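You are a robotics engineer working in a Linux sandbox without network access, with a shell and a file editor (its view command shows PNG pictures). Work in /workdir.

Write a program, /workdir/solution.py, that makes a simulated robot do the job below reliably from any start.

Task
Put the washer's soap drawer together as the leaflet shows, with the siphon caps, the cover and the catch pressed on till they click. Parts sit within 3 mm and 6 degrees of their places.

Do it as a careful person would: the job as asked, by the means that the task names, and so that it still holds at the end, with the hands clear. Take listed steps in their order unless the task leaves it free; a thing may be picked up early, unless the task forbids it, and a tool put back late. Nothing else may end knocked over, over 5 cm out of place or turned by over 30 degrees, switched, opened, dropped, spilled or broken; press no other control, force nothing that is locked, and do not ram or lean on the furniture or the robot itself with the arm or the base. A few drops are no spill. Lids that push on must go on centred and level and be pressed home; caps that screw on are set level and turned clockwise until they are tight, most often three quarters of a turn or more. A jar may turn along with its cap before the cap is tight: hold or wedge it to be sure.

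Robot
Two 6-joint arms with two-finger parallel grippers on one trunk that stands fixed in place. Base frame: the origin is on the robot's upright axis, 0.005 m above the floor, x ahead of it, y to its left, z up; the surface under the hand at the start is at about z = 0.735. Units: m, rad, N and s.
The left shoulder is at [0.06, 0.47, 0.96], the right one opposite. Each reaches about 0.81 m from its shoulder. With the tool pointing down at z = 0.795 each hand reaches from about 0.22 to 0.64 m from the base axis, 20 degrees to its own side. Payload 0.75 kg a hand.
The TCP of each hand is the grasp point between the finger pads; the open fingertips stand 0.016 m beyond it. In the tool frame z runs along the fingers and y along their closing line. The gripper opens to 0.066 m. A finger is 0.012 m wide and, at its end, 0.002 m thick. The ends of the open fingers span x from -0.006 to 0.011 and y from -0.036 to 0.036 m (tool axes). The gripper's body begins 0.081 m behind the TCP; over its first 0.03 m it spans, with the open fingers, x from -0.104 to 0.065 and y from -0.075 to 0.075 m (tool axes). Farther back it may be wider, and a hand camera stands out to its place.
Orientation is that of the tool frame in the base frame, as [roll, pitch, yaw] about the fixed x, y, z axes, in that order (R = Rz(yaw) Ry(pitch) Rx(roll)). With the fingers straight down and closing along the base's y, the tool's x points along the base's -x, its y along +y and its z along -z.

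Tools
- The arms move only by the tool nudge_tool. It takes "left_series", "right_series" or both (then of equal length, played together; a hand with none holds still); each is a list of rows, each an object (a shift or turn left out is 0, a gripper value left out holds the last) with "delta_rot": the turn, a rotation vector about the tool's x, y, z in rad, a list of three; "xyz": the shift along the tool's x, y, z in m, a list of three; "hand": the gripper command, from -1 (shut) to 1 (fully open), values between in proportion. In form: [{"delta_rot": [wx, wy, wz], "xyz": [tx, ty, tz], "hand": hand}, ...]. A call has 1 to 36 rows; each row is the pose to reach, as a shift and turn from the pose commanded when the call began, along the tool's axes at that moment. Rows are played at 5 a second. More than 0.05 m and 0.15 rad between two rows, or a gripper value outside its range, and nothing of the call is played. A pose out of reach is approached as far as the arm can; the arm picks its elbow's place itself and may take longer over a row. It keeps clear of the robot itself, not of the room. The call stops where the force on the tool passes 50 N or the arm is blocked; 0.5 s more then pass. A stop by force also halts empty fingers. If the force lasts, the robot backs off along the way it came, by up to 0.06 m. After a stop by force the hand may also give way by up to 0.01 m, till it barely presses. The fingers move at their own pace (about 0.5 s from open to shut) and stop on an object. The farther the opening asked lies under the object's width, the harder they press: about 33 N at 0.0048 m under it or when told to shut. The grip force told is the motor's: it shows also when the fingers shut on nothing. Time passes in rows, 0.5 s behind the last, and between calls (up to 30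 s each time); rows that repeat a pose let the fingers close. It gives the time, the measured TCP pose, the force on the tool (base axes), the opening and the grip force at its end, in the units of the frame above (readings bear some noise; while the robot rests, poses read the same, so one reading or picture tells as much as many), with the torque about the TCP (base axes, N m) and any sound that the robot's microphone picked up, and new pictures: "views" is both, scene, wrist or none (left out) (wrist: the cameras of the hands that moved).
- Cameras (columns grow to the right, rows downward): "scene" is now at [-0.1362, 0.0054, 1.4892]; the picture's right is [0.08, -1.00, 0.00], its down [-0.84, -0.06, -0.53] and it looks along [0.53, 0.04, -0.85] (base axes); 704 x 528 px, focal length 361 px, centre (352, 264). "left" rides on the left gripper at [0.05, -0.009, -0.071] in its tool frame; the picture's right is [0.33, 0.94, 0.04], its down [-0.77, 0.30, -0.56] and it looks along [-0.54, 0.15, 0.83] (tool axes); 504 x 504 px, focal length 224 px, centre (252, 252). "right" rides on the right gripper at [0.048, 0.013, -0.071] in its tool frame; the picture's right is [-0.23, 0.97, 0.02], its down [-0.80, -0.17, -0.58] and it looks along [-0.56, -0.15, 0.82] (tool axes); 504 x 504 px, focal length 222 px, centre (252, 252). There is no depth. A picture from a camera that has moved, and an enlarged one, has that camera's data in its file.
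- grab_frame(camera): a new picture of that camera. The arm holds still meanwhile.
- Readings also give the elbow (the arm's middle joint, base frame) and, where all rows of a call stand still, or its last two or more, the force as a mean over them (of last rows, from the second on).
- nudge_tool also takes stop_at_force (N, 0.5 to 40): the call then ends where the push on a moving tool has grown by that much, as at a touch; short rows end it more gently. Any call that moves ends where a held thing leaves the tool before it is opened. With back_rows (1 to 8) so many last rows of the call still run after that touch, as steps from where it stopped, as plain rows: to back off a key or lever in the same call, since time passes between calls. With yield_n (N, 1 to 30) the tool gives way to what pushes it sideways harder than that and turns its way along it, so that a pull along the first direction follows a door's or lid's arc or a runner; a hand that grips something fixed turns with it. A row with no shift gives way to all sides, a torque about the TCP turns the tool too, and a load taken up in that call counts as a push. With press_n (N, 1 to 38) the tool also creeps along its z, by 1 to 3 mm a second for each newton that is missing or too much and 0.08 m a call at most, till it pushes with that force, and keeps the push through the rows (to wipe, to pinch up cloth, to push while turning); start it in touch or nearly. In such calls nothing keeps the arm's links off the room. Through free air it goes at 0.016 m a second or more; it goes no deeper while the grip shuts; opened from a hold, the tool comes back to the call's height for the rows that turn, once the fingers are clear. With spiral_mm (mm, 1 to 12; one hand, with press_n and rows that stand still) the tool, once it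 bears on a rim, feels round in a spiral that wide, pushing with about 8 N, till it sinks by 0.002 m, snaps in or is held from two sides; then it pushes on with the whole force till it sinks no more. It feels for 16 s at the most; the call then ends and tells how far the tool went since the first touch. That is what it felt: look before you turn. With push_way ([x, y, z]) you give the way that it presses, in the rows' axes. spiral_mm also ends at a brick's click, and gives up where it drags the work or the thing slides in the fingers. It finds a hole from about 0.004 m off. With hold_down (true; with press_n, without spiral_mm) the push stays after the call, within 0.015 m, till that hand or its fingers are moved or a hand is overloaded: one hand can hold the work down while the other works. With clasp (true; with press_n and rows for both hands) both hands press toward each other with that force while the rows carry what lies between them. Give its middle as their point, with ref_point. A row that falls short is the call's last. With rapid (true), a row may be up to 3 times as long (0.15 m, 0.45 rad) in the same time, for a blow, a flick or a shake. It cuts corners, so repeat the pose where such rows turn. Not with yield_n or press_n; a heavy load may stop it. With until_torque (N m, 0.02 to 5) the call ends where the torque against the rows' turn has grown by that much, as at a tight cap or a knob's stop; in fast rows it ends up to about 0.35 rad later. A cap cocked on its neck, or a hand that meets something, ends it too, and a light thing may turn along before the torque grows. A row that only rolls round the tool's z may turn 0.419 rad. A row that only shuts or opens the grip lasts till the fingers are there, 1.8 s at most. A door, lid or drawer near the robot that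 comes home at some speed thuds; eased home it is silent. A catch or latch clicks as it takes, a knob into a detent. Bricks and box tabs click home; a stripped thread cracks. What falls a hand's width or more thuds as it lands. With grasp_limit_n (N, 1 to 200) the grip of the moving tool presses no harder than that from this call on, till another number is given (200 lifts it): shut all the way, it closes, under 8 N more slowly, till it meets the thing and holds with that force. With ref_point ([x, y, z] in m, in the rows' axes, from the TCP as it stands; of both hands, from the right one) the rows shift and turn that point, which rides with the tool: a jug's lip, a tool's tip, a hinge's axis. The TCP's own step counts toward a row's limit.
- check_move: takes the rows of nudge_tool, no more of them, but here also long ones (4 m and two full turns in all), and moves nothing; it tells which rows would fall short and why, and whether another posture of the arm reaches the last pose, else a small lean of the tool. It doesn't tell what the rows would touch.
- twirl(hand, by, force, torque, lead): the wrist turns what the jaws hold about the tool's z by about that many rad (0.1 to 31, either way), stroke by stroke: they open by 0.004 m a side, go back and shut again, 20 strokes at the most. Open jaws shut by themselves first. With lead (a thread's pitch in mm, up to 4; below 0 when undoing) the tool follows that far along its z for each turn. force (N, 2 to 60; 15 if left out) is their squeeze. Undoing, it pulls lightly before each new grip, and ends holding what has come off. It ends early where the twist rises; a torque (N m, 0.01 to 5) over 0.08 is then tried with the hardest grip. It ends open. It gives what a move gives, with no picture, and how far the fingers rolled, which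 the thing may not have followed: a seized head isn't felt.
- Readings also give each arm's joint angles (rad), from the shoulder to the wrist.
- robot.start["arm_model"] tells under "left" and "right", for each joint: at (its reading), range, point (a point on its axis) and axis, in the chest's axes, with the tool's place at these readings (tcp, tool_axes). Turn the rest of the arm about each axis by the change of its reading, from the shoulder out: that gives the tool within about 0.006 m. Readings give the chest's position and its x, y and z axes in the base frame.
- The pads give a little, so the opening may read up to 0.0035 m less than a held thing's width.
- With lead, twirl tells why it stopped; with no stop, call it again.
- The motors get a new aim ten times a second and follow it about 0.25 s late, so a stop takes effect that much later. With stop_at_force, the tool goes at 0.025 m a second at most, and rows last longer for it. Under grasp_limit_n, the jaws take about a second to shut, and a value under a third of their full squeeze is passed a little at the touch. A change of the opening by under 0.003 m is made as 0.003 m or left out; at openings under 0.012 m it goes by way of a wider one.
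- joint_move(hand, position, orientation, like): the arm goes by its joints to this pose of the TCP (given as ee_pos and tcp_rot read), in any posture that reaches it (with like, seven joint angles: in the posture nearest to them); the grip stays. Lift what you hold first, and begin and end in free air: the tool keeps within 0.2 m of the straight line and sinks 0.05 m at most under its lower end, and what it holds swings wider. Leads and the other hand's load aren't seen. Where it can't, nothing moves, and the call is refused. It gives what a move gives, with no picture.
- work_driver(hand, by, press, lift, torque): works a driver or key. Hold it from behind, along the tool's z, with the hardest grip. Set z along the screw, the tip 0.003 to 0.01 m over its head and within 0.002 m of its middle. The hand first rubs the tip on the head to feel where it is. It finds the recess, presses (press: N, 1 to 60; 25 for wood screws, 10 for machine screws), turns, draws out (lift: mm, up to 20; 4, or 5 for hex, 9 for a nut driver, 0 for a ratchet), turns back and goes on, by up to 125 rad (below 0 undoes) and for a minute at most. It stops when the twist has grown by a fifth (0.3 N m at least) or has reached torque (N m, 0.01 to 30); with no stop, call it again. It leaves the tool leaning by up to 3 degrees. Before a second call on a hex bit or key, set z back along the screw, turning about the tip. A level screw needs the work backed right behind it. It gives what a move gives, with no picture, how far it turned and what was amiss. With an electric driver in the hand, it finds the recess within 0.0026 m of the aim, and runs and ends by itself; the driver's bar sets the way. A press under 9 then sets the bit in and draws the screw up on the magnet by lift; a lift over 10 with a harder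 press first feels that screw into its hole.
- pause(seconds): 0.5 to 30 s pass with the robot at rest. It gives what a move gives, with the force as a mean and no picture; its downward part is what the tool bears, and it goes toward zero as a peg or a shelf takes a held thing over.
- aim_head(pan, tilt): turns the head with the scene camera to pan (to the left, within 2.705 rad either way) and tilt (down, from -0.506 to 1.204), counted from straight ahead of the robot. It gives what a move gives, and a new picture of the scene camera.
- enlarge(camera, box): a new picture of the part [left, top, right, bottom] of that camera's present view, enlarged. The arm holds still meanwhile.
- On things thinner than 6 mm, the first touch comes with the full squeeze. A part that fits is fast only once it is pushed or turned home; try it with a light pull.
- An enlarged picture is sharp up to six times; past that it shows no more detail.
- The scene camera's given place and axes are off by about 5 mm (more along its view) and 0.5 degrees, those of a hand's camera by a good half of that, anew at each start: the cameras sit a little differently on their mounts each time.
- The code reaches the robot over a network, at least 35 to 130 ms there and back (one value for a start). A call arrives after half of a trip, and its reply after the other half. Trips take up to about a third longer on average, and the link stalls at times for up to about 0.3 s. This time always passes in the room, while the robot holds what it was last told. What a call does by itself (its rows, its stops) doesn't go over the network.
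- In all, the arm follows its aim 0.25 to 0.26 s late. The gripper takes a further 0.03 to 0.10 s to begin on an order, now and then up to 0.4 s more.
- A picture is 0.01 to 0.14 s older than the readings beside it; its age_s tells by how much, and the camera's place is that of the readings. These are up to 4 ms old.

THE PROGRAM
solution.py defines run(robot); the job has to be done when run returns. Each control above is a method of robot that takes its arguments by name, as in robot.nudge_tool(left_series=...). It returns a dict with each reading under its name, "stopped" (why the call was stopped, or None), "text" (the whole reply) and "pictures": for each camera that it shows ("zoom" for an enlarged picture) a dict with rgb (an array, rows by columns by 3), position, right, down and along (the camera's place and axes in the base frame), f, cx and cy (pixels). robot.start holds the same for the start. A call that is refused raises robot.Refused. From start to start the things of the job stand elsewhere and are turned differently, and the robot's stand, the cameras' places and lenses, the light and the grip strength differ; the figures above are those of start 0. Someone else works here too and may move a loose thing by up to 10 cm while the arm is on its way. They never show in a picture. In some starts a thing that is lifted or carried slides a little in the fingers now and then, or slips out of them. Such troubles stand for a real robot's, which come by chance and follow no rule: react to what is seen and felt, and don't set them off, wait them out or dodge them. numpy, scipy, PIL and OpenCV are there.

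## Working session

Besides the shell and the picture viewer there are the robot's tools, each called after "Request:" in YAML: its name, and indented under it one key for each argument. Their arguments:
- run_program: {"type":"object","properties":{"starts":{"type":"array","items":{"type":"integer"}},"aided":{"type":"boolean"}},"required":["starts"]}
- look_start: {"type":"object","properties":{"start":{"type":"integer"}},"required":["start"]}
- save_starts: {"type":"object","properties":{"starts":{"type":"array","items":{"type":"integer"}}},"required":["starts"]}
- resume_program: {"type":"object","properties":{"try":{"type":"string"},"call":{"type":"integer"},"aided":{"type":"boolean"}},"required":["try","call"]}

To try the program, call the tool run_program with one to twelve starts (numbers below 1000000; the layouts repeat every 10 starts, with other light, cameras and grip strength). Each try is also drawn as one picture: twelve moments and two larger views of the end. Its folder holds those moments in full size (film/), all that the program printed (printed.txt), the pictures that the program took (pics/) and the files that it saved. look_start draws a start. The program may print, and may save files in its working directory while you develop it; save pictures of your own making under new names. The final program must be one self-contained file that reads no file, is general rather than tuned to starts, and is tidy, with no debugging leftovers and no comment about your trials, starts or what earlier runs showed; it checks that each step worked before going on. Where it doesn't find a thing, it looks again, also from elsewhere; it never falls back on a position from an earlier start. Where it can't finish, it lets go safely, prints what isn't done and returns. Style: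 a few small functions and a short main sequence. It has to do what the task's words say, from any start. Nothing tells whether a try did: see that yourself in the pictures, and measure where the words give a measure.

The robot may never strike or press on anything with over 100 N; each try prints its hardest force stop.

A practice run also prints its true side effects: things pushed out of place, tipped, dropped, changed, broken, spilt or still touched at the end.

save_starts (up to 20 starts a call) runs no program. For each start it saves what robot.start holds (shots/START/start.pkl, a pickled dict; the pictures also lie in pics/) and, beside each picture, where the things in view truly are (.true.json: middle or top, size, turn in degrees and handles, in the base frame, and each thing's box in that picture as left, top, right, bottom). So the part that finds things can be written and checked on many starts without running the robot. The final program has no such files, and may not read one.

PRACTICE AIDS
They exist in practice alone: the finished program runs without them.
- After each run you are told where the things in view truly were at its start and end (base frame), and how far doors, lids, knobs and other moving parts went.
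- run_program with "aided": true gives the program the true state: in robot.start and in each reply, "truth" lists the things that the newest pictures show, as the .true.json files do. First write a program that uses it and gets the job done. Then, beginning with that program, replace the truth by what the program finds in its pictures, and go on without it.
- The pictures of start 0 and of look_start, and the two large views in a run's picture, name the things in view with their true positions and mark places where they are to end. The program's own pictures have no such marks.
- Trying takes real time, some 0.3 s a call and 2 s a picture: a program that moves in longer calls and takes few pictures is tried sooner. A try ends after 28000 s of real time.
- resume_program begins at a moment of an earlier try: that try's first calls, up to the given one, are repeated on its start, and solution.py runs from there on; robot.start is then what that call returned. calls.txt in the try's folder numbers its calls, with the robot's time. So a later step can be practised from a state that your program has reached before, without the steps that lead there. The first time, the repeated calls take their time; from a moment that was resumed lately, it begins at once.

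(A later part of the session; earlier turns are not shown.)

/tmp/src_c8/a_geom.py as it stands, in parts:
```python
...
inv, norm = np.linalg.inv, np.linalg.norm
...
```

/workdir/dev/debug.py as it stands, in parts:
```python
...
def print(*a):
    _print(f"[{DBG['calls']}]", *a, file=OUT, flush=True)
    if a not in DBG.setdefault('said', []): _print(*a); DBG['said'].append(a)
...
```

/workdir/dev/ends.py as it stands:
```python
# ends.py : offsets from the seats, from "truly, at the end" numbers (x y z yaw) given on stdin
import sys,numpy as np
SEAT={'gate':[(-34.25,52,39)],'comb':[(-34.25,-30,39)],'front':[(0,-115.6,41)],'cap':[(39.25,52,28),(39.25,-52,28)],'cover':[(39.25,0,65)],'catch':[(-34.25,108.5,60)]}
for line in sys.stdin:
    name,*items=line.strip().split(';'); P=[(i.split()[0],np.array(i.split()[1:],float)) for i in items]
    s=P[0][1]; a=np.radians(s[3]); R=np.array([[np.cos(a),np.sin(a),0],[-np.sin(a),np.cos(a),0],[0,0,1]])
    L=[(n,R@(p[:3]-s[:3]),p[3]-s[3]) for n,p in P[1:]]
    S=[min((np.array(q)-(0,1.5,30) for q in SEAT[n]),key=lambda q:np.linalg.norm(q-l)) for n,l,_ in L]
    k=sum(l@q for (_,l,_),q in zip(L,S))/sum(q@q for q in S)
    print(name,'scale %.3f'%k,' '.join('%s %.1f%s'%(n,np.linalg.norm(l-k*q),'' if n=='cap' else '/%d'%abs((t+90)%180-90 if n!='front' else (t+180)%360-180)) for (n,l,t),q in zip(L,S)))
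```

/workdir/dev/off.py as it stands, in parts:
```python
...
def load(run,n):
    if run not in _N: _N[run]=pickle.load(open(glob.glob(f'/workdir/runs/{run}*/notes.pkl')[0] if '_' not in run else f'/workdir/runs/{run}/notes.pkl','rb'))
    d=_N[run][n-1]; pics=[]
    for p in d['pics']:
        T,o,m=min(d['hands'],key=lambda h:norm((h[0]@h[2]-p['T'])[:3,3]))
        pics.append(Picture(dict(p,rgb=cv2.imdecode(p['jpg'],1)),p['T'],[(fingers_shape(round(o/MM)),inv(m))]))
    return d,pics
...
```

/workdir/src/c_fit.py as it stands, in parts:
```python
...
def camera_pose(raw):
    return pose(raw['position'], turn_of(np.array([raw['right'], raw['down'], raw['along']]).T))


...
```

Request:
run_program:
  starts: [2300,2301,2302,2303,2304,2305,2306,2307,2308,2309,1206,1207]
  aided: true

```text
start 2300: the program ran to its end; ended at 224 s after 119 calls; force stops 0; side effects: none; picture: runs/049_start2300/film.png
truly, at the start (base frame, m): soap drawer shell middle [0.507, 0.119, 0.765], turned 96.0 degrees; liquid gate middle [0.471, -0.077, 0.779], turned 112.0 degrees; powder comb middle [0.505, -0.063, 0.779], turned 121.0 degrees; drawer front middle [0.575, 0.392, 0.774], turned -178.0 degrees; siphon cap middle [0.619, -0.294, 0.746], turned -67.0 degrees; siphon cap middle [0.698, -0.257, 0.746], turned -24.0 degrees; softener cover middle [0.507, 0.27, 0.748], turned -92.0 degrees; drawer catch middle [0.611, -0.035, 0.741], turned 48.0 degrees; slotted board middle [0.511, -0.102, 0.748], turned -68.0 degrees
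truly, at the end (base frame, m): soap drawer shell middle [0.507, 0.119, 0.765], turned 96.0 degrees; liquid gate middle [0.471, -0.077, 0.779], turned 112.0 degrees; powder comb middle [0.505, -0.063, 0.779], turned 121.0 degrees; drawer front middle [0.575, 0.392, 0.774], turned -178.0 degrees; siphon cap middle [0.619, -0.294, 0.746], turned -67.0 degrees; siphon cap middle [0.698, -0.257, 0.746], turned -24.0 degrees; softener cover middle [0.507, 0.27, 0.748], turned -92.0 degrees; drawer catch middle [0.611, -0.035, 0.741], turned 48.0 degrees; slotted board middle [0.511, -0.102, 0.748], turned -68.0 degrees; leaflet middle [0.859, 0.008, 0.878], turned -92.0 degrees

start 2301: the program ran to its end; ended at 237 s after 102 calls; force stops 0; side effects: none; picture: runs/049_start2301/film.png
truly, at the start (base frame, m): soap drawer shell middle [0.475, -0.082, 0.766], turned 92.0 degrees; liquid gate middle [0.444, -0.232, 0.782], turned 91.0 degrees; powder comb middle [0.47, -0.257, 0.782], turned 85.0 degrees; drawer front middle [0.577, 0.315, 0.777], turned 89.0 degrees; siphon cap middle [0.496, -0.469, 0.745], turned -61.0 degrees; siphon cap middle [0.665, -0.33, 0.745], turned 46.0 degrees; softener cover middle [0.474, 0.117, 0.747], turned -111.0 degrees; drawer catch middle [0.578, -0.259, 0.741], turned -49.0 degrees; slotted board middle [0.46, -0.296, 0.747], turned -90.0 degrees
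truly, at the end (base frame, m): soap drawer shell middle [0.475, -0.082, 0.766], turned 92.0 degrees; liquid gate middle [0.444, -0.232, 0.782], turned 91.0 degrees; powder comb middle [0.47, -0.257, 0.782], turned 85.0 degrees; drawer front middle [0.577, 0.315, 0.777], turned 89.0 degrees; siphon cap middle [0.496, -0.469, 0.745], turned -61.0 degrees; siphon cap middle [0.665, -0.33, 0.745], turned 46.0 degrees; softener cover middle [0.474, 0.117, 0.747], turned -111.0 degrees; drawer catch middle [0.578, -0.259, 0.741], turned -49.0 degrees; slotted board middle [0.46, -0.296, 0.747], turned -90.0 degrees; leaflet middle [0.793, -0.064, 0.874], turned -96.0 degrees

start 2302: the program ran to its end; ended at 252 s after 114 calls; force stops 0; side effects: none; picture: runs/049_start2302/film.png
truly, at the start (base frame, m): soap drawer shell middle [0.482, -0.026, 0.774], turned 94.0 degrees; liquid gate middle [0.409, -0.236, 0.79], turned 85.0 degrees; powder comb middle [0.469, -0.249, 0.79], turned 89.0 degrees; drawer front middle [0.67, 0.178, 0.785], turned -97.0 degrees; siphon cap middle [0.612, -0.356, 0.752], turned -99.0 degrees; siphon cap middle [0.511, -0.321, 0.761], turned 88.0 degrees; softener cover middle [0.406, 0.126, 0.755], turned 95.0 degrees; drawer catch middle [0.644, -0.123, 0.748], turned -175.0 degrees; slotted board middle [0.455, -0.291, 0.755], turned -93.0 degrees
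truly, at the end (base frame, m): soap drawer shell middle [0.482, -0.026, 0.774], turned 94.0 degrees; liquid gate middle [0.409, -0.236, 0.79], turned 85.0 degrees; powder comb middle [0.469, -0.249, 0.79], turned 89.0 degrees; drawer front middle [0.67, 0.178, 0.785], turned -97.0 degrees; siphon cap middle [0.612, -0.356, 0.752], turned -99.0 degrees; siphon cap middle [0.511, -0.321, 0.761], turned 88.0 degrees; softener cover middle [0.406, 0.126, 0.755], turned 95.0 degrees; drawer catch middle [0.644, -0.123, 0.748], turned -175.0 degrees; slotted board middle [0.455, -0.291, 0.755], turned -93.0 degrees; leaflet middle [0.856, -0.01, 0.883], turned -92.0 degrees

start 2303: the program ran to its end; ended at 208 s after 94 calls; force stops 0; side effects: none; picture: runs/049_start2303/film.png
truly, at the start (base frame, m): soap drawer shell middle [0.419, 0.102, 0.766], turned -81.0 degrees; liquid gate middle [0.459, -0.048, 0.782], turned 109.0 degrees; powder comb middle [0.418, -0.072, 0.782], turned 96.0 degrees; drawer front middle [0.597, 0.518, 0.776], turned 18.0 degrees; siphon cap middle [0.72, -0.206, 0.744], turned -46.0 degrees; siphon cap middle [0.383, -0.296, 0.745], turned 23.0 degrees; softener cover middle [0.661, 0.262, 0.747], turned 73.0 degrees; drawer catch middle [0.533, -0.277, 0.74], turned 113.0 degrees; slotted board middle [0.454, -0.111, 0.747], turned -84.0 degrees
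truly, at the end (base frame, m): soap drawer shell middle [0.419, 0.102, 0.766], turned -81.0 degrees; liquid gate middle [0.459, -0.048, 0.782], turned 109.0 degrees; powder comb middle [0.418, -0.072, 0.782], turned 96.0 degrees; drawer front middle [0.597, 0.518, 0.776], turned 18.0 degrees; siphon cap middle [0.72, -0.206, 0.744], turned -46.0 degrees; siphon cap middle [0.383, -0.296, 0.745], turned 23.0 degrees; softener cover middle [0.661, 0.262, 0.747], turned 73.0 degrees; drawer catch middle [0.533, -0.277, 0.74], turned 113.0 degrees; slotted board middle [0.454, -0.111, 0.747], turned -84.0 degrees

start 2304: the program ran to its end; ended at 210 s after 95 calls; force stops 0; side effects: none; picture: runs/049_start2304/film.png
truly, at the start (base frame, m): soap drawer shell middle [0.421, 0.024, 0.778], turned 88.0 degrees; liquid gate middle [0.431, -0.17, 0.793], turned 108.0 degrees; powder comb middle [0.471, -0.147, 0.793], turned 115.0 degrees; drawer front middle [0.602, 0.304, 0.788], turned 108.0 degrees; siphon cap middle [0.409, -0.261, 0.762], turned -101.0 degrees; siphon cap middle [0.426, -0.069, 0.757], turned 130.0 degrees; softener cover middle [0.457, 0.322, 0.76], turned -30.0 degrees; drawer catch middle [0.607, -0.111, 0.753], turned 102.0 degrees; slotted board middle [0.46, -0.197, 0.76], turned -65.0 degrees
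truly, at the end (base frame, m): soap drawer shell middle [0.421, 0.024, 0.778], turned 88.0 degrees; liquid gate middle [0.431, -0.17, 0.793], turned 108.0 degrees; powder comb middle [0.471, -0.147, 0.793], turned 115.0 degrees; drawer front middle [0.602, 0.304, 0.788], turned 108.0 degrees; siphon cap middle [0.409, -0.261, 0.762], turned -101.0 degrees; siphon cap middle [0.426, -0.069, 0.757], turned 130.0 degrees; softener cover middle [0.457, 0.322, 0.76], turned -30.0 degrees; drawer catch middle [0.607, -0.111, 0.753], turned 102.0 degrees; slotted board middle [0.46, -0.197, 0.76], turned -65.0 degrees; leaflet middle [0.803, 0.015, 0.889], turned -99.0 degrees

start 2305: the program ran to its end; ended at 238 s after 132 calls; force stops 0; side effects: none; picture: runs/049_start2305/film.png
truly, at the start (base frame, m): soap drawer shell middle [0.5, -0.073, 0.772], turned 68.0 degrees; liquid gate middle [0.338, -0.315, 0.786], turned -85.0 degrees; powder comb middle [0.413, -0.303, 0.786], turned 96.0 degrees; drawer front middle [0.528, 0.296, 0.782], turned 83.0 degrees; siphon cap middle [0.593, -0.258, 0.754], turned 6.0 degrees; siphon cap middle [0.589, -0.415, 0.754], turned -38.0 degrees; softener cover middle [0.565, 0.095, 0.756], turned -108.0 degrees; drawer catch middle [0.633, -0.168, 0.75], turned 170.0 degrees; slotted board middle [0.389, -0.343, 0.756], turned -84.0 degrees
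truly, at the end (base frame, m): soap drawer shell middle [0.5, -0.073, 0.772], turned 68.0 degrees; liquid gate middle [0.338, -0.315, 0.786], turned -85.0 degrees; powder comb middle [0.413, -0.303, 0.786], turned 96.0 degrees; drawer front middle [0.528, 0.296, 0.782], turned 83.0 degrees; siphon cap middle [0.593, -0.258, 0.754], turned 6.0 degrees; siphon cap middle [0.589, -0.415, 0.754], turned -38.0 degrees; softener cover middle [0.565, 0.095, 0.756], turned -108.0 degrees; drawer catch middle [0.633, -0.168, 0.75], turned 170.0 degrees; slotted board middle [0.389, -0.343, 0.756], turned -84.0 degrees; leaflet middle [0.835, -0.097, 0.882], turned -94.0 degrees

start 2306: the program ran to its end; ended at 233 s after 117 calls; force stops 0; side effects: none; picture: runs/049_start2306/film.png
truly, at the start (base frame, m): soap drawer shell middle [0.486, -0.011, 0.762], turned -1.0 degrees; liquid gate middle [0.456, -0.308, 0.777], turned 98.0 degrees; powder comb middle [0.494, -0.284, 0.777], turned 87.0 degrees; drawer front middle [0.665, 0.26, 0.772], turned 77.0 degrees; siphon cap middle [0.385, -0.335, 0.743], turned -124.0 degrees; siphon cap middle [0.59, -0.288, 0.743], turned -135.0 degrees; softener cover middle [0.489, 0.296, 0.745], turned 138.0 degrees; drawer catch middle [0.502, -0.446, 0.738], turned -171.0 degrees; slotted board middle [0.5, -0.325, 0.745], turned -83.0 degrees
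truly, at the end (base frame, m): soap drawer shell middle [0.486, -0.011, 0.762], turned -1.0 degrees; liquid gate middle [0.456, -0.308, 0.777], turned 98.0 degrees; powder comb middle [0.494, -0.284, 0.777], turned 87.0 degrees; drawer front middle [0.665, 0.26, 0.772], turned 77.0 degrees; siphon cap middle [0.385, -0.335, 0.743], turned -124.0 degrees; siphon cap middle [0.59, -0.288, 0.743], turned -135.0 degrees; softener cover middle [0.489, 0.296, 0.745], turned 138.0 degrees; drawer catch middle [0.502, -0.446, 0.738], turned -171.0 degrees; slotted board middle [0.5, -0.325, 0.745], turned -83.0 degrees

start 2307: the program ran to its end; ended at 246 s after 105 calls; force stops 0; side effects: none; picture: runs/049_start2307/film.png
truly, at the start (base frame, m): soap drawer shell middle [0.549, -0.011, 0.781], turned 69.0 degrees; liquid gate middle [0.544, -0.208, 0.796], turned 44.0 degrees; powder comb middle [0.58, -0.234, 0.796], turned 33.0 degrees; drawer front middle [0.464, 0.357, 0.791], turned 150.0 degrees; siphon cap middle [0.576, -0.327, 0.765], turned -73.0 degrees; siphon cap middle [0.653, -0.177, 0.76], turned 38.0 degrees; softener cover middle [0.401, 0.153, 0.762], turned 93.0 degrees; drawer catch middle [0.599, 0.19, 0.755], turned 114.0 degrees; slotted board middle [0.536, -0.259, 0.762], turned -136.0 degrees
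truly, at the end (base frame, m): soap drawer shell middle [0.549, -0.011, 0.781], turned 69.0 degrees; liquid gate middle [0.544, -0.208, 0.796], turned 44.0 degrees; powder comb middle [0.58, -0.234, 0.796], turned 33.0 degrees; drawer front middle [0.464, 0.357, 0.791], turned 150.0 degrees; siphon cap middle [0.576, -0.327, 0.765], turned -73.0 degrees; siphon cap middle [0.653, -0.177, 0.76], turned 38.0 degrees; softener cover middle [0.401, 0.153, 0.762], turned 93.0 degrees; drawer catch middle [0.599, 0.19, 0.755], turned 114.0 degrees; slotted board middle [0.536, -0.259, 0.762], turned -136.0 degrees; leaflet middle [0.837, 0.059, 0.881], turned -88.0 degrees

start 2308: the program ran to its end; ended at 194 s after 88 calls; force stops 0; side effects: none; picture: runs/049_start2308/film.png
truly, at the start (base frame, m): soap drawer shell middle [0.548, 0.033, 0.771], turned 95.0 degrees; liquid gate middle [0.484, -0.208, 0.786], turned 101.0 degrees; powder comb middle [0.523, -0.202, 0.786], turned 99.0 degrees; drawer front middle [0.432, 0.297, 0.781], turned 15.0 degrees; siphon cap middle [0.581, -0.092, 0.749], turned 45.0 degrees; siphon cap middle [0.418, -0.272, 0.749], turned 167.0 degrees; softener cover middle [0.522, 0.171, 0.751], turned -84.0 degrees; drawer catch middle [0.398, -0.222, 0.745], turned 129.0 degrees; slotted board middle [0.524, -0.244, 0.751], turned -79.0 degrees
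truly, at the end (base frame, m): soap drawer shell middle [0.548, 0.033, 0.771], turned 95.0 degrees; liquid gate middle [0.484, -0.208, 0.786], turned 101.0 degrees; powder comb middle [0.523, -0.202, 0.786], turned 99.0 degrees; drawer front middle [0.432, 0.297, 0.781], turned 15.0 degrees; siphon cap middle [0.581, -0.092, 0.749], turned 45.0 degrees; siphon cap middle [0.418, -0.272, 0.749], turned 167.0 degrees; softener cover middle [0.522, 0.171, 0.751], turned -84.0 degrees; drawer catch middle [0.398, -0.222, 0.745], turned 129.0 degrees; leaflet middle [0.806, 0.087, 0.868], turned -90.0 degrees; slotted board middle [0.524, -0.244, 0.751], turned -79.0 degrees

start 2309: the program ran to its end; ended at 225 s after 106 calls; force stops 0; side effects: none; picture: runs/049_start2309/film.png
truly, at the start (base frame, m): soap drawer shell middle [0.438, -0.07, 0.774], turned 91.0 degrees; liquid gate middle [0.544, -0.311, 0.789], turned 80.0 degrees; powder comb middle [0.606, -0.323, 0.789], turned 80.0 degrees; drawer front middle [0.624, 0.291, 0.784], turned 7.0 degrees; siphon cap middle [0.637, -0.163, 0.753], turned 23.0 degrees; siphon cap middle [0.423, -0.461, 0.753], turned -55.0 degrees; softener cover middle [0.444, 0.092, 0.755], turned -92.0 degrees; drawer catch middle [0.598, -0.022, 0.748], turned -81.0 degrees; slotted board middle [0.567, -0.358, 0.755], turned -100.0 degrees
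truly, at the end (base frame, m): soap drawer shell middle [0.438, -0.07, 0.774], turned 91.0 degrees; liquid gate middle [0.544, -0.311, 0.789], turned 80.0 degrees; powder comb middle [0.606, -0.323, 0.789], turned 80.0 degrees; drawer front middle [0.624, 0.291, 0.784], turned 7.0 degrees; siphon cap middle [0.637, -0.163, 0.753], turned 23.0 degrees; siphon cap middle [0.423, -0.461, 0.753], turned -55.0 degrees; softener cover middle [0.444, 0.092, 0.755], turned -92.0 degrees; drawer catch middle [0.598, -0.022, 0.748], turned -81.0 degrees; slotted board middle [0.567, -0.358, 0.755], turned -100.0 degrees; leaflet middle [0.804, -0.065, 0.883], turned -88.0 degrees

start 1206: the program ran to its end; ended at 211 s after 94 calls; force stops 0; side effects: none; picture: runs/049_start1206/film.png
truly, at the start (base frame, m): soap drawer shell middle [0.486, -0.012, 0.762], turned -1.0 degrees; liquid gate middle [0.456, -0.308, 0.777], turned 98.0 degrees; powder comb middle [0.494, -0.285, 0.777], turned 87.0 degrees; drawer front middle [0.665, 0.259, 0.772], turned 77.0 degrees; siphon cap middle [0.383, -0.332, 0.743], turned -135.0 degrees; siphon cap middle [0.59, -0.288, 0.743], turned -135.0 degrees; softener cover middle [0.49, 0.295, 0.745], turned 138.0 degrees; drawer catch middle [0.502, -0.447, 0.738], turned -171.0 degrees; slotted board middle [0.5, -0.325, 0.745], turned -83.0 degrees
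truly, at the end (base frame, m): soap drawer shell middle [0.486, -0.012, 0.762], turned -1.0 degrees; liquid gate middle [0.456, -0.308, 0.777], turned 98.0 degrees; powder comb middle [0.494, -0.285, 0.777], turned 87.0 degrees; drawer front middle [0.665, 0.259, 0.772], turned 77.0 degrees; siphon cap middle [0.383, -0.332, 0.743], turned -135.0 degrees; siphon cap middle [0.59, -0.288, 0.743], turned -135.0 degrees; softener cover middle [0.49, 0.295, 0.745], turned 138.0 degrees; drawer catch middle [0.502, -0.447, 0.738], turned -171.0 degrees; slotted board middle [0.5, -0.325, 0.745], turned -83.0 degrees

start 1207: the program ran to its end; ended at 346 s after 149 calls; force stops 0; side effects: none; picture: runs/049_start1207/film.png
truly, at the start (base frame, m): soap drawer shell middle [0.549, -0.011, 0.781], turned 69.0 degrees; liquid gate middle [0.544, -0.208, 0.796], turned 44.0 degrees; powder comb middle [0.58, -0.234, 0.796], turned 33.0 degrees; drawer front middle [0.464, 0.357, 0.791], turned 150.0 degrees; siphon cap middle [0.583, -0.346, 0.76], turned -77.0 degrees; siphon cap middle [0.654, -0.176, 0.76], turned 31.0 degrees; softener cover middle [0.401, 0.153, 0.762], turned 93.0 degrees; drawer catch middle [0.599, 0.19, 0.755], turned 114.0 degrees; slotted board middle [0.536, -0.259, 0.762], turned -136.0 degrees
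truly, at the end (base frame, m): soap drawer shell middle [0.594, -0.017, 0.781], turned 68.0 degrees; liquid gate middle [0.544, -0.208, 0.796], turned 44.0 degrees; powder comb middle [0.58, -0.234, 0.796], turned 33.0 degrees; drawer front middle [0.464, 0.357, 0.791], turned 150.0 degrees; siphon cap middle [0.583, -0.346, 0.76], turned -77.0 degrees; siphon cap middle [0.654, -0.176, 0.76], turned 31.0 degrees; softener cover middle [0.401, 0.153, 0.762], turned 93.0 degrees; drawer catch middle [0.599, 0.19, 0.755], turned 114.0 degrees; slotted board middle [0.536, -0.259, 0.762], turned -136.0 degrees; leaflet middle [0.837, 0.059, 0.881], turned -88.0 degrees
Setback: the views of the shell do not agree.
```

```bash
cd /workdir && python3 - <<'E'
import re,glob,numpy as np
for d in sorted(glob.glob('runs/049*')):
    o=[]
    for l in open(d+'/out.txt'):
        m=re.match(r'\[(\d+)\] #(\d+) identify front ([-\d.]+)/(\d+) err\[(.*?)\] yaw (\S+)/(\S+) tilt \S+ (\S+)',l)
        if m and float(m[8])>.2:
            e=np.linalg.norm(np.array(m[5].split(),float)); fl=abs((float(m[6])-float(m[7])+180)%360-180)
            o.append('%s:%.2f%s'%(m[1],float(m[8]),('T' if fl<90 else 'R') if e<25 else 'x'))
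        if 'FOUND' in l: f=l[l.index("('front'"):].strip()
    print(d[-4:],' '.join(o),'=>',f)
E
```

```text
1206 50:0.78R 51:0.77R 70:0.32x 87:0.92T 88:0.72x 91:0.84R => ('front', 'err[11 -1  0] yaw -103/77 tilt 0/0') []
1207 103:0.56x 104:0.51x 105:0.51x 120:0.88T 121:0.23x 122:0.86T 128:0.54T 131:0.72T => ('front', 'err[-4  8 -4] yaw 151/150 tilt 0/0') []
2300 49:0.50x 50:0.34x 51:0.27x 67:0.60x 83:0.21x 84:0.26T 85:0.23x 95:0.77T 97:0.26x 104:0.91R => ('front', 'err[-3 13 -3] yaw 3/-178 tilt 0/0') []
2301 52:0.20x 73:0.27x 74:0.50x 83:0.41x 84:0.38x 85:0.64R 89:0.23x 90:0.89R 91:0.78R 100:0.75T => ('front', 'err[-2  0  1] yaw 89/89 tilt 0/0') []
2302 50:0.69T 51:0.27x 67:0.41x 68:0.25x 78:0.23x 87:0.64T 88:0.29x 94:0.80T => ('front', 'err[-1  7 -5] yaw -96/-97 tilt 0/0') []
2303 48:0.27x 49:0.24x 65:0.40x 73:0.20x 74:0.21x 75:0.21x 81:0.92T 83:0.92T 89:0.92T => ('front', 'err[  0 -10   0] yaw 17/18 tilt 0/0') []
2304 52:0.26x 71:0.35x 72:0.21x 87:0.89R 88:0.83T 93:0.80T => ('front', 'err[-4 -3  0] yaw 107/108 tilt 0/0') []
2305 49:0.81T 50:0.81T 51:0.61R 72:0.20x 73:0.30x 74:0.22x 89:0.32x 90:0.47x 91:0.62R 103:0.26x 104:0.91R 114:0.90T => ('front', 'err[-4  0  2] yaw 83/83 tilt 2/0') []
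2306 50:0.87T 51:0.76R 52:0.85R 74:0.24T 98:0.22x 99:0.89R 107:0.67T => ('front', 'err[ 3 -1  0] yaw 77/77 tilt 0/0') []
2307 51:0.27x 79:0.35x 87:0.89T 89:0.78T 96:0.53T 99:0.84R => ('front', 'err[ 0 16 -2] yaw -29/150 tilt 0/0') []
2308 48:0.29x 49:0.20x 73:0.56T 80:0.27x 81:0.47x 82:0.23x 86:0.81T => ('front', 'err[ 6 -2 -1] yaw 15/15 tilt 0/0') []
2309 52:0.94T 53:0.37x 54:0.94T 72:0.86T 73:0.86T 74:0.43x 84:0.33x 85:0.31x 86:0.34x 92:0.22x 93:0.21x 94:0.69T 100:0.81T => ('front', 'err[-2  5  1] yaw 8/7 tilt 0/0') []
```

```bash
cd /workdir && sh dev/final.sh && grep -n -i -E "note\(|truth|open\(|pickle|import os" solution.py; md5sum solution.py && cp solution.py /tmp/solution_v050.py && diff /tmp/solution_v046.py solution.py
```

```text
undefined set()
unused {'__init__', '_', 'run'}
unused attrs set()
lines 1744 long []
6750f4a56de921dbefbcbb23023bd4a9  solution.py
234c234
<                  entry=0, travel=0, clicks=False, tippy=False, likenesses=UPRIGHT):
---
>                  entry=0, travel=0, clicks=False, tippy=False, plain=False, likenesses=UPRIGHT):
240a241
>         self.plain = plain                              # so featureless that one view is no proof of it
355c356
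<                 likenesses=[about(-Y * 9 * scale * MM, Z * turn) for turn in (0, np.pi)])
---
>                 plain=True, likenesses=[about(-Y * 9 * scale * MM, Z * turn) for turn in (0, np.pi)])
999c1000
<             if belief >= SURE:
---
>             if belief >= SURE and not part.plain:
1553c1554
<     top = arm.T[2, 3]
---
>     top, anchor = arm.T[2, 3], cell.shell.middle
1565c1566,1567
<         if rubs > 12 or angle > 4 * DEG:
---
>         dragging = norm(cell.shell.middle - anchor) > 0.008
>         if rubs > 12 or angle > 4 * DEG or dragging:
```

Request:
run_program:
  starts: [3410,3411,3412,3413,3414,3415,3416,3417,3418,3419]

```text
start 3410: the program ran to its end; ended at 933 s after 515 calls; force stops 0; side effects: none; picture: runs/050_start3410/film.png
truly, at the start (base frame, m): soap drawer shell middle [0.507, 0.119, 0.765], turned 96.0 degrees; liquid gate middle [0.471, -0.077, 0.779], turned 112.0 degrees; powder comb middle [0.505, -0.063, 0.779], turned 121.0 degrees; drawer front middle [0.575, 0.392, 0.774], turned -178.0 degrees; siphon cap middle [0.617, -0.295, 0.746], turned -67.0 degrees; siphon cap middle [0.705, -0.252, 0.746], turned -23.0 degrees; softener cover middle [0.507, 0.27, 0.748], turned -92.0 degrees; drawer catch middle [0.611, -0.035, 0.741], turned 48.0 degrees; slotted board middle [0.511, -0.102, 0.748], turned -68.0 degrees
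truly, at the end (base frame, m): soap drawer shell middle [0.327, 0.048, 0.765], turned 156.0 degrees; liquid gate middle [0.338, -0.009, 0.773], turned 156.0 degrees; powder comb middle [0.37, 0.062, 0.773], turned 156.0 degrees; drawer front middle [0.373, 0.15, 0.774], turned 156.0 degrees; siphon cap middle [0.313, 0.11, 0.763], turned -89.0 degrees; softener cover middle [0.293, 0.064, 0.798], turned 156.0 degrees; drawer catch middle [0.315, -0.059, 0.793], turned 156.0 degrees
The soap drawer is assembled.

start 3411: the program ran to its end; ended at 906 s after 498 calls; force stops 0; side effects: none; picture: runs/050_start3411/film.png
truly, at the start (base frame, m): soap drawer shell middle [0.475, -0.082, 0.766], turned 92.0 degrees; liquid gate middle [0.443, -0.232, 0.782], turned 91.0 degrees; powder comb middle [0.47, -0.258, 0.782], turned 85.0 degrees; drawer front middle [0.577, 0.315, 0.777], turned 89.0 degrees; siphon cap middle [0.512, -0.49, 0.745], turned -61.0 degrees; siphon cap middle [0.674, -0.324, 0.745], turned 24.0 degrees; softener cover middle [0.474, 0.117, 0.747], turned -111.0 degrees; slotted board middle [0.46, -0.296, 0.747], turned -90.0 degrees
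truly, at the end (base frame, m): soap drawer shell middle [0.329, -0.044, 0.766], turned 92.0 degrees; liquid gate middle [0.278, -0.081, 0.776], turned 93.0 degrees; powder comb middle [0.364, -0.079, 0.776], turned 92.0 degrees; drawer front middle [0.452, -0.04, 0.777], turned 93.0 degrees; softener cover middle [0.329, -0.003, 0.803], turned -88.0 degrees; drawer catch middle [0.219, -0.084, 0.797], turned -87.0 degrees; slotted board middle [0.46, -0.296, 0.747], turned -90.0 degrees
The soap drawer is assembled.

start 3412: the program ran to its end; ended at 1132 s after 607 calls; force stops 0; side effects: none; picture: runs/050_start3412/film.png
truly, at the start (base frame, m): soap drawer shell middle [0.482, -0.026, 0.774], turned 94.0 degrees; liquid gate middle [0.409, -0.236, 0.79], turned 85.0 degrees; powder comb middle [0.469, -0.249, 0.79], turned 89.0 degrees; drawer front middle [0.67, 0.178, 0.785], turned -97.0 degrees; siphon cap middle [0.618, -0.358, 0.752], turned -99.0 degrees; siphon cap middle [0.511, -0.321, 0.761], turned 88.0 degrees; softener cover middle [0.406, 0.126, 0.755], turned 95.0 degrees; drawer catch middle [0.644, -0.123, 0.748], turned -175.0 degrees; slotted board middle [0.455, -0.291, 0.755], turned -93.0 degrees
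truly, at the end (base frame, m): soap drawer shell middle [0.35, -0.053, 0.774], turned 93.0 degrees; liquid gate middle [0.298, -0.093, 0.784], turned 93.0 degrees; powder comb middle [0.386, -0.088, 0.784], turned 93.0 degrees; drawer front middle [0.476, -0.048, 0.785], turned 93.0 degrees; siphon cap middle [0.294, -0.014, 0.772], turned -89.0 degrees; softener cover middle [0.35, -0.011, 0.812], turned 93.0 degrees; drawer catch middle [0.237, -0.096, 0.805], turned 93.0 degrees; slotted board middle [0.455, -0.291, 0.755], turned -93.0 degrees
Setback: the front is not where it was.
The soap drawer is assembled.

start 3413: the program ran to its end; ended at 1356 s after 661 calls; force stops 0; side effects: none; picture: runs/050_start3413/film.png
truly, at the start (base frame, m): soap drawer shell middle [0.419, 0.102, 0.766], turned -81.0 degrees; liquid gate middle [0.459, -0.048, 0.782], turned 109.0 degrees; powder comb middle [0.418, -0.072, 0.782], turned 96.0 degrees; drawer front middle [0.597, 0.518, 0.776], turned 18.0 degrees; siphon cap middle [0.724, -0.204, 0.744], turned -46.0 degrees; siphon cap middle [0.397, -0.301, 0.744], turned 29.0 degrees; softener cover middle [0.661, 0.262, 0.747], turned 73.0 degrees; drawer catch middle [0.533, -0.277, 0.74], turned 113.0 degrees; slotted board middle [0.454, -0.111, 0.747], turned -84.0 degrees
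truly, at the end (base frame, m): soap drawer shell middle [0.42, 0.105, 0.766], turned -81.0 degrees; liquid gate middle [0.467, 0.15, 0.775], turned 99.0 degrees; powder comb middle [0.382, 0.135, 0.775], turned 99.0 degrees; drawer front middle [0.299, 0.085, 0.776], turned -81.0 degrees; siphon cap middle [0.371, 0.055, 0.764], turned -88.0 degrees; softener cover middle [0.426, 0.064, 0.803], turned 99.0 degrees; drawer catch middle [0.527, 0.16, 0.797], turned -81.0 degrees
Setback: the comb does not let the fingers get around it.
Setback: the comb does not let the fingers get around it.
Setback: the catch is not where it was.
The soap drawer is assembled.

start 3414: the program ran to its end; ended at 1098 s after 587 calls; force stops 0; side effects: none; picture: runs/050_start3414/film.png
truly, at the start (base frame, m): soap drawer shell middle [0.421, 0.024, 0.778], turned 88.0 degrees; liquid gate middle [0.431, -0.17, 0.793], turned 108.0 degrees; powder comb middle [0.471, -0.147, 0.793], turned 115.0 degrees; drawer front middle [0.602, 0.305, 0.788], turned 108.0 degrees; siphon cap middle [0.406, -0.263, 0.762], turned -102.0 degrees; siphon cap middle [0.426, -0.066, 0.757], turned -112.0 degrees; softener cover middle [0.457, 0.323, 0.76], turned -30.0 degrees; drawer catch middle [0.607, -0.111, 0.753], turned 102.0 degrees; slotted board middle [0.46, -0.197, 0.76], turned -65.0 degrees
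truly, at the end (base frame, m): soap drawer shell middle [0.355, 0.079, 0.778], turned 147.0 degrees; liquid gate middle [0.357, 0.016, 0.787], turned 147.0 degrees; powder comb middle [0.402, 0.087, 0.787], turned 147.0 degrees; drawer front middle [0.421, 0.179, 0.788], turned 147.0 degrees; siphon cap middle [0.351, 0.146, 0.776], turned 124.0 degrees; softener cover middle [0.323, 0.102, 0.814], turned 147.0 degrees; drawer catch middle [0.325, -0.032, 0.808], turned -33.0 degrees; slotted board middle [0.46, -0.197, 0.76], turned -65.0 degrees
Setback: the front cap does not lie as planned.
Setback: the catch is not where it was.
The soap drawer is assembled.

start 3415: the program ran to its end; ended at 1041 s after 618 calls; force stops 0; side effects: none; picture: runs/050_start3415/film.png
truly, at the start (base frame, m): soap drawer shell middle [0.5, -0.073, 0.772], turned 68.0 degrees; liquid gate middle [0.338, -0.315, 0.786], turned -85.0 degrees; powder comb middle [0.414, -0.303, 0.786], turned 96.0 degrees; drawer front middle [0.528, 0.296, 0.782], turned 83.0 degrees; siphon cap middle [0.59, -0.252, 0.754], turned -6.0 degrees; siphon cap middle [0.587, -0.418, 0.754], turned -38.0 degrees; softener cover middle [0.565, 0.096, 0.756], turned -108.0 degrees; drawer catch middle [0.633, -0.168, 0.75], turned 170.0 degrees; slotted board middle [0.39, -0.343, 0.756], turned -84.0 degrees
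truly, at the end (base frame, m): soap drawer shell middle [0.357, -0.057, 0.772], turned 157.0 degrees; liquid gate middle [0.369, -0.113, 0.781], turned -23.0 degrees; powder comb middle [0.399, -0.042, 0.781], turned -23.0 degrees; drawer front middle [0.4, 0.044, 0.782], turned 157.0 degrees; siphon cap middle [0.343, 0.004, 0.771], turned 70.0 degrees; siphon cap middle [0.305, -0.086, 0.771], turned -44.0 degrees; softener cover middle [0.324, -0.041, 0.805], turned 157.0 degrees; drawer catch middle [0.348, -0.161, 0.8], turned -23.0 degrees; slotted board middle [0.39, -0.343, 0.756], turned -84.0 degrees
The soap drawer is assembled.

start 3416: the program ran to its end; ended at 1072 s after 608 calls; force stops 0; side effects: none; picture: runs/050_start3416/film.png
truly, at the start (base frame, m): soap drawer shell middle [0.486, -0.011, 0.762], turned -1.0 degrees; liquid gate middle [0.456, -0.308, 0.777], turned 98.0 degrees; powder comb middle [0.494, -0.284, 0.777], turned 87.0 degrees; drawer front middle [0.665, 0.26, 0.772], turned 77.0 degrees; siphon cap middle [0.383, -0.334, 0.743], turned -124.0 degrees; siphon cap middle [0.593, -0.286, 0.743], turned -153.0 degrees; softener cover middle [0.489, 0.296, 0.745], turned 138.0 degrees; drawer catch middle [0.502, -0.446, 0.738], turned -171.0 degrees; slotted board middle [0.5, -0.325, 0.745], turned -83.0 degrees
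truly, at the end (base frame, m): soap drawer shell middle [0.351, -0.018, 0.762], turned 121.0 degrees; liquid gate middle [0.326, -0.071, 0.771], turned 121.0 degrees; powder comb middle [0.394, -0.031, 0.771], turned 121.0 degrees; drawer front middle [0.449, 0.038, 0.772], turned 121.0 degrees; siphon cap middle [0.29, -0.011, 0.76], turned -81.0 degrees; softener cover middle [0.333, 0.015, 0.796], turned 121.0 degrees; drawer catch middle [0.279, -0.099, 0.79], turned -59.0 degrees; slotted board middle [0.5, -0.325, 0.745], turned -83.0 degrees
Setback: the shell is not where it was.
The soap drawer is assembled.

start 3417: the program ran to its end; ended at 1112 s after 603 calls; force stops 0; side effects: none; picture: runs/050_start3417/film.png
truly, at the start (base frame, m): soap drawer shell middle [0.549, -0.011, 0.781], turned 69.0 degrees; liquid gate middle [0.544, -0.208, 0.796], turned 44.0 degrees; powder comb middle [0.58, -0.234, 0.796], turned 33.0 degrees; drawer front middle [0.464, 0.357, 0.791], turned 150.0 degrees; siphon cap middle [0.583, -0.374, 0.76], turned 85.0 degrees; siphon cap middle [0.652, -0.178, 0.76], turned 49.0 degrees; softener cover middle [0.401, 0.153, 0.762], turned 93.0 degrees; drawer catch middle [0.599, 0.19, 0.755], turned 114.0 degrees; slotted board middle [0.536, -0.259, 0.762], turned -136.0 degrees
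truly, at the end (base frame, m): soap drawer shell middle [0.349, -0.029, 0.781], turned 96.0 degrees; liquid gate middle [0.301, -0.07, 0.79], turned 96.0 degrees; powder comb middle [0.387, -0.06, 0.79], turned 96.0 degrees; drawer front middle [0.47, -0.016, 0.791], turned 96.0 degrees; siphon cap middle [0.293, 0.006, 0.779], turned -139.0 degrees; softener cover middle [0.347, 0.012, 0.817], turned -84.0 degrees; drawer catch middle [0.242, -0.077, 0.811], turned 96.0 degrees; slotted board middle [0.536, -0.259, 0.762], turned -136.0 degrees
The soap drawer is assembled.

start 3418: the program ran to its end; ended at 989 s after 534 calls; force stops 0; side effects: none; picture: runs/050_start3418/film.png
truly, at the start (base frame, m): soap drawer shell middle [0.548, 0.033, 0.771], turned 95.0 degrees; liquid gate middle [0.484, -0.208, 0.786], turned 101.0 degrees; powder comb middle [0.523, -0.202, 0.786], turned 99.0 degrees; drawer front middle [0.432, 0.297, 0.781], turned 15.0 degrees; siphon cap middle [0.585, -0.097, 0.749], turned 45.0 degrees; siphon cap middle [0.419, -0.28, 0.749], turned 179.0 degrees; softener cover middle [0.522, 0.171, 0.751], turned -84.0 degrees; drawer catch middle [0.398, -0.222, 0.745], turned 129.0 degrees; slotted board middle [0.524, -0.244, 0.751], turned -79.0 degrees
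truly, at the end (base frame, m): soap drawer shell middle [0.351, 0.002, 0.771], turned 95.0 degrees; liquid gate middle [0.301, -0.039, 0.78], turned -85.0 degrees; powder comb middle [0.387, -0.031, 0.78], turned 95.0 degrees; drawer front middle [0.474, 0.013, 0.781], turned 95.0 degrees; siphon cap middle [0.294, 0.039, 0.768], turned -122.0 degrees; softener cover middle [0.349, 0.044, 0.808], turned -85.0 degrees; drawer catch middle [0.241, -0.044, 0.801], turned -86.0 degrees; slotted board middle [0.522, -0.244, 0.751], turned -79.0 degrees
Setback: the front does not lie as planned.
The soap drawer is assembled.

start 3419: the program ran to its end; ended at 1049 s after 580 calls; force stops 0; side effects: none; picture: runs/050_start3419/film.png
truly, at the start (base frame, m): soap drawer shell middle [0.438, -0.07, 0.774], turned 91.0 degrees; liquid gate middle [0.544, -0.312, 0.789], turned 80.0 degrees; powder comb middle [0.605, -0.323, 0.789], turned 80.0 degrees; drawer front middle [0.624, 0.291, 0.784], turned 7.0 degrees; siphon cap middle [0.637, -0.165, 0.753], turned 22.0 degrees; siphon cap middle [0.423, -0.46, 0.753], turned -54.0 degrees; softener cover middle [0.444, 0.092, 0.755], turned -92.0 degrees; drawer catch middle [0.598, -0.022, 0.748], turned -81.0 degrees; slotted board middle [0.567, -0.358, 0.755], turned -100.0 degrees
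truly, at the end (base frame, m): soap drawer shell middle [0.323, -0.08, 0.774], turned 91.0 degrees; liquid gate middle [0.271, -0.116, 0.783], turned -89.0 degrees; powder comb middle [0.356, -0.114, 0.783], turned 91.0 degrees; drawer front middle [0.444, -0.077, 0.784], turned 91.0 degrees; softener cover middle [0.323, -0.039, 0.81], turned -89.0 degrees; drawer catch middle [0.212, -0.118, 0.804], turned -89.0 degrees; slotted board middle [0.565, -0.358, 0.755], turned -100.0 degrees
The soap drawer is assembled.
```

```bash
cd /workdir && python3 dev/ends.py <<'E'
3410;shell 327 48 765 156;gate 338 -9 773 156;comb 370 62 773 156;front 373 150 774 156;cap 313 110 763 0;cover 293 64 798 156;catch 315 -59 793 156
3411;shell 329 -44 766 92;gate 278 -81 776 93;comb 364 -79 776 92;front 452 -40 777 93;cover 329 -3 803 -88;catch 219 -84 797 -87
3412;shell 350 -53 774 93;gate 298 -93 784 93;comb 386 -88 784 93;front 476 -48 785 93;cap 294 -14 772 0;cover 350 -11 812 93;catch 237 -96 805 93
3413;shell 420 105 766 -81;gate 467 150 775 99;comb 382 135 775 99;front 299 85 776 -81;cap 371 55 764 0;cover 426 64 803 99;catch 527 160 797 -81
3414;shell 355 79 778 147;gate 357 16 787 147;comb 402 87 787 147;front 421 179 788 147;cap 351 146 776 0;cover 323 102 814 147;catch 325 -32 808 -33
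3415;shell 357 -57 772 157;gate 369 -113 781 -23;comb 399 -42 781 -23;front 400 44 782 157;cap 343 4 771 0;cap 305 -86 771 0;cover 324 -41 805 157;catch 348 -161 800 -23
3416;shell 351 -18 762 121;gate 326 -71 771 121;comb 394 -31 771 121;front 449 38 772 121;cap 290 -11 760 0;cover 333 15 796 121;catch 279 -99 790 -59
3417;shell 349 -29 781 96;gate 301 -70 790 96;comb 387 -60 790 96;front 470 -16 791 96;cap 293 6 779 0;cover 347 12 817 -84;catch 242 -77 811 96
3418;shell 351 2 771 95;gate 301 -39 780 -85;comb 387 -31 780 95;front 474 13 781 95;cap 294 39 768 0;cover 349 44 808 -85;catch 241 -44 801 -86
3419;shell 323 -80 774 91;gate 271 -116 783 -89;comb 356 -114 783 91;front 444 -77 784 91;cover 323 -39 810 -89;catch 212 -118 804 -89
E
python3 - <<'E'
import glob,cv2,numpy as np,os
ims=[]
for d in sorted(glob.glob('/workdir/runs/050*')):
    f=sorted(glob.glob(d+'/pics/*.png'),key=lambda f:int(os.path.basename(f).split('_')[0]))[-1]
    im=cv2.resize(cv2.imread(f),(300,300),interpolation=cv2.INTER_AREA); cv2.putText(im,d[-4:],(3,16),0,.6,(255,0,255),2); ims.append(im)
cv2.imwrite('/tmp/s.png',np.vstack([np.hstack(ims[:5]),np.hstack(ims[5:])]))
E
```

```text
3410 scale 0.956 gate 1.0/0 comb 1.1/0 front 1.6/0 cap 0.5 cover 0.8/0 catch 0.8/0
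3411 scale 1.046 gate 1.0/1 comb 1.1/0 front 0.8/1 cover 0.4/0 catch 0.8/1
3412 scale 1.074 gate 0.6/0 comb 0.4/0 front 1.8/0 cap 0.5 cover 0.7/0 catch 1.3/0
3413 scale 1.056 gate 1.0/0 comb 0.9/0 front 2.1/0 cap 0.4 cover 1.1/0 catch 2.0/0
3414 scale 1.021 gate 1.0/0 comb 0.2/0 front 1.5/0 cap 0.7 cover 0.8/0 catch 0.7/0
3415 scale 0.936 gate 1.1/0 comb 1.2/0 front 0.4/0 cap 1.1 cap 0.9 cover 0.5/0 catch 1.0/0
3416 scale 0.963 gate 0.5/0 comb 0.5/0 front 2.5/0 cap 0.4 cover 0.4/0 catch 1.2/0
3417 scale 1.039 gate 0.6/0 comb 2.0/0 front 1.5/0 cap 0.4 cover 0.8/0 catch 1.5/0
3418 scale 1.057 gate 0.6/0 comb 0.6/0 front 1.7/0 cap 1.0 cover 0.6/0 catch 1.8/1
3419 scale 1.036 gate 0.6/0 comb 1.0/0 front 1.7/0 cover 0.9/0 catch 1.5/0
```

View /tmp/s.png

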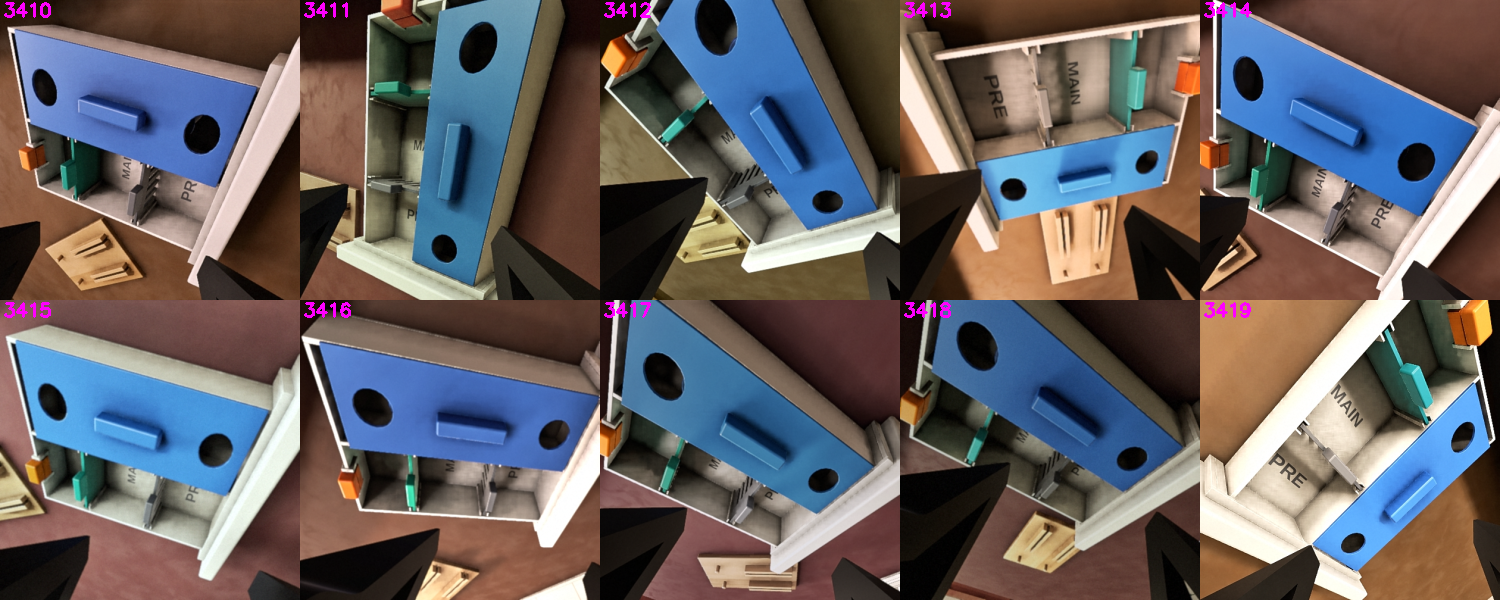

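```bash
cd /workdir && cat > dev/caps.py <<'E'
# caps.py RUN : the last view of the shell before the cover comes, and the leaflet
import glob,cv2,numpy as np,os,sys
num=lambda f:int(os.path.basename(f).split('_')[0]); ims=[]; S=250
for d in sorted(glob.glob(f'/workdir/runs/{sys.argv[1]}*')):
    fs=sorted(glob.glob(d+'/pics/*.png'),key=num); N={num(f):f for f in fs}; last=None
    for f in fs:
        n=num(f)
        if n>130 and 'zoom' in f and 'zoom' in N.get(n-1,'') and n+1 not in N and all('zoom' in N.get(n-k,'zoom') for k in (2,3)):
            h=cv2.cvtColor(cv2.imread(f),cv2.COLOR_BGR2HSV); b=((h[...,0]>97)&(h[...,0]<122)&(h[...,1]>100)&(h[...,2]>40)).mean()
            if b>.1 and last: break
            last=f
    im=cv2.resize(cv2.imread(last),(S,S),interpolation=cv2.INTER_AREA); cv2.putText(im,d[-4:],(3,16),0,.6,(255,0,255),2)
    ims.append(np.vstack([im,cv2.imread(d+'/pics/000_scene.png')[90:230,215:215+S+50][:,25:-25]]))
c=(len(ims)+1)//2; ims+=[ims[0]*0]*(2*c-len(ims))
cv2.imwrite('/tmp/s.png',np.vstack([np.hstack(ims[:c]),np.hstack(ims[c:])]))
E
python3 dev/caps.py 050
```

```text
(no output)
```

View /tmp/s.png

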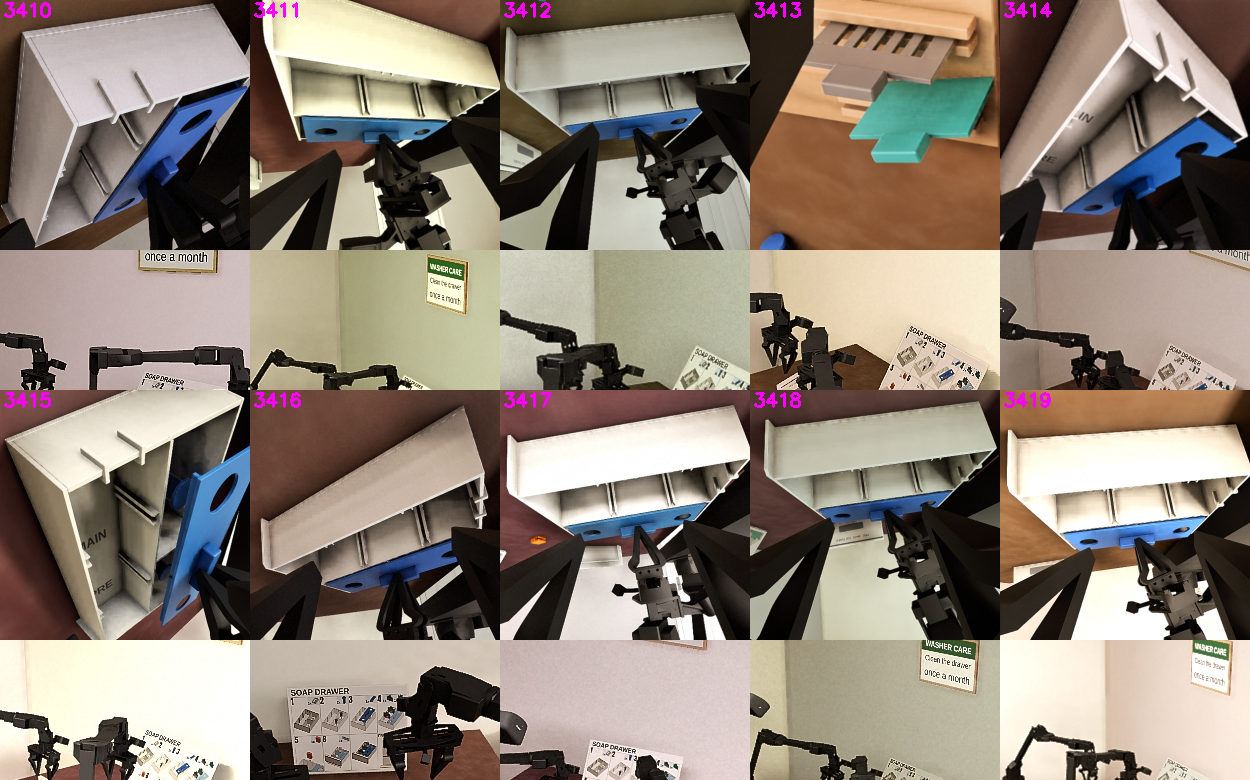

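```bash
cd /workdir && cat > dev/caps.py <<'E'
# caps.py RUN : the last view of the shell before the cover comes, and the leaflet
import glob,cv2,numpy as np,os,sys,json
num=lambda f:int(os.path.basename(f).split('_')[0]); ims=[]; S=250
cam=lambda f:json.load(open(f[:-3]+'json'))
def blue(f,c=0):
    h=cv2.cvtColor(cv2.imread(f),cv2.COLOR_BGR2HSV); h=h[c:len(h)-c,c:len(h)-c]; return ((h[...,0]>97)&(h[...,0]<122)&(h[...,1]>100)&(h[...,2]>30)).mean()
for d in sorted(glob.glob(f'/workdir/runs/{sys.argv[1]}*')):
    fs=sorted(glob.glob(d+'/pics/*.png'),key=num); N={num(f):f for f in fs}; last=None
    for f in fs:
        n=num(f)
        if 150<n<450 and 'zoom' in f and 'zoom' in N.get(n-1,'') and n+1 not in N and n-2 not in N and cam(N[n-1])['f']>1.8*cam(f)['f'] and blue(N[n-1],200)>.3 and blue(f)<.04: last=f
    im=cv2.resize(cv2.imread(last),(S,S),interpolation=cv2.INTER_AREA); cv2.putText(im,d[-4:]+' '+str(num(last)),(3,16),0,.6,(255,0,255),2)
    f=min((f for f in fs if 0<num(f)<110 and 'zoom' not in f),key=lambda f:-cam(f)['along'][0]); c=cam(f)
    P=np.array([[.84,.33,1.04],[.84,-.33,1.04],[.72,-.33,.72],[.72,.33,.72]])-c['position']; P=P@np.array([c['right'],c['down'],c['along']]).T
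    H=cv2.getPerspectiveTransform(np.float32(P[:,:2]/P[:,2:]*c['f']+[c['cx'],c['cy']]),np.float32([[0,0],[S,0],[S,140],[0,140]]))
    ims.append(np.vstack([im,cv2.warpPerspective(cv2.imread(f),H,(S,140))]))
c=(len(ims)+1)//2; ims+=[ims[0]*0]*(2*c-len(ims))
cv2.imwrite('/tmp/s.png',np.vstack([np.hstack(ims[:c]),np.hstack(ims[c:])]))
E
python3 dev/caps.py 050
```

```text
(no output)
```

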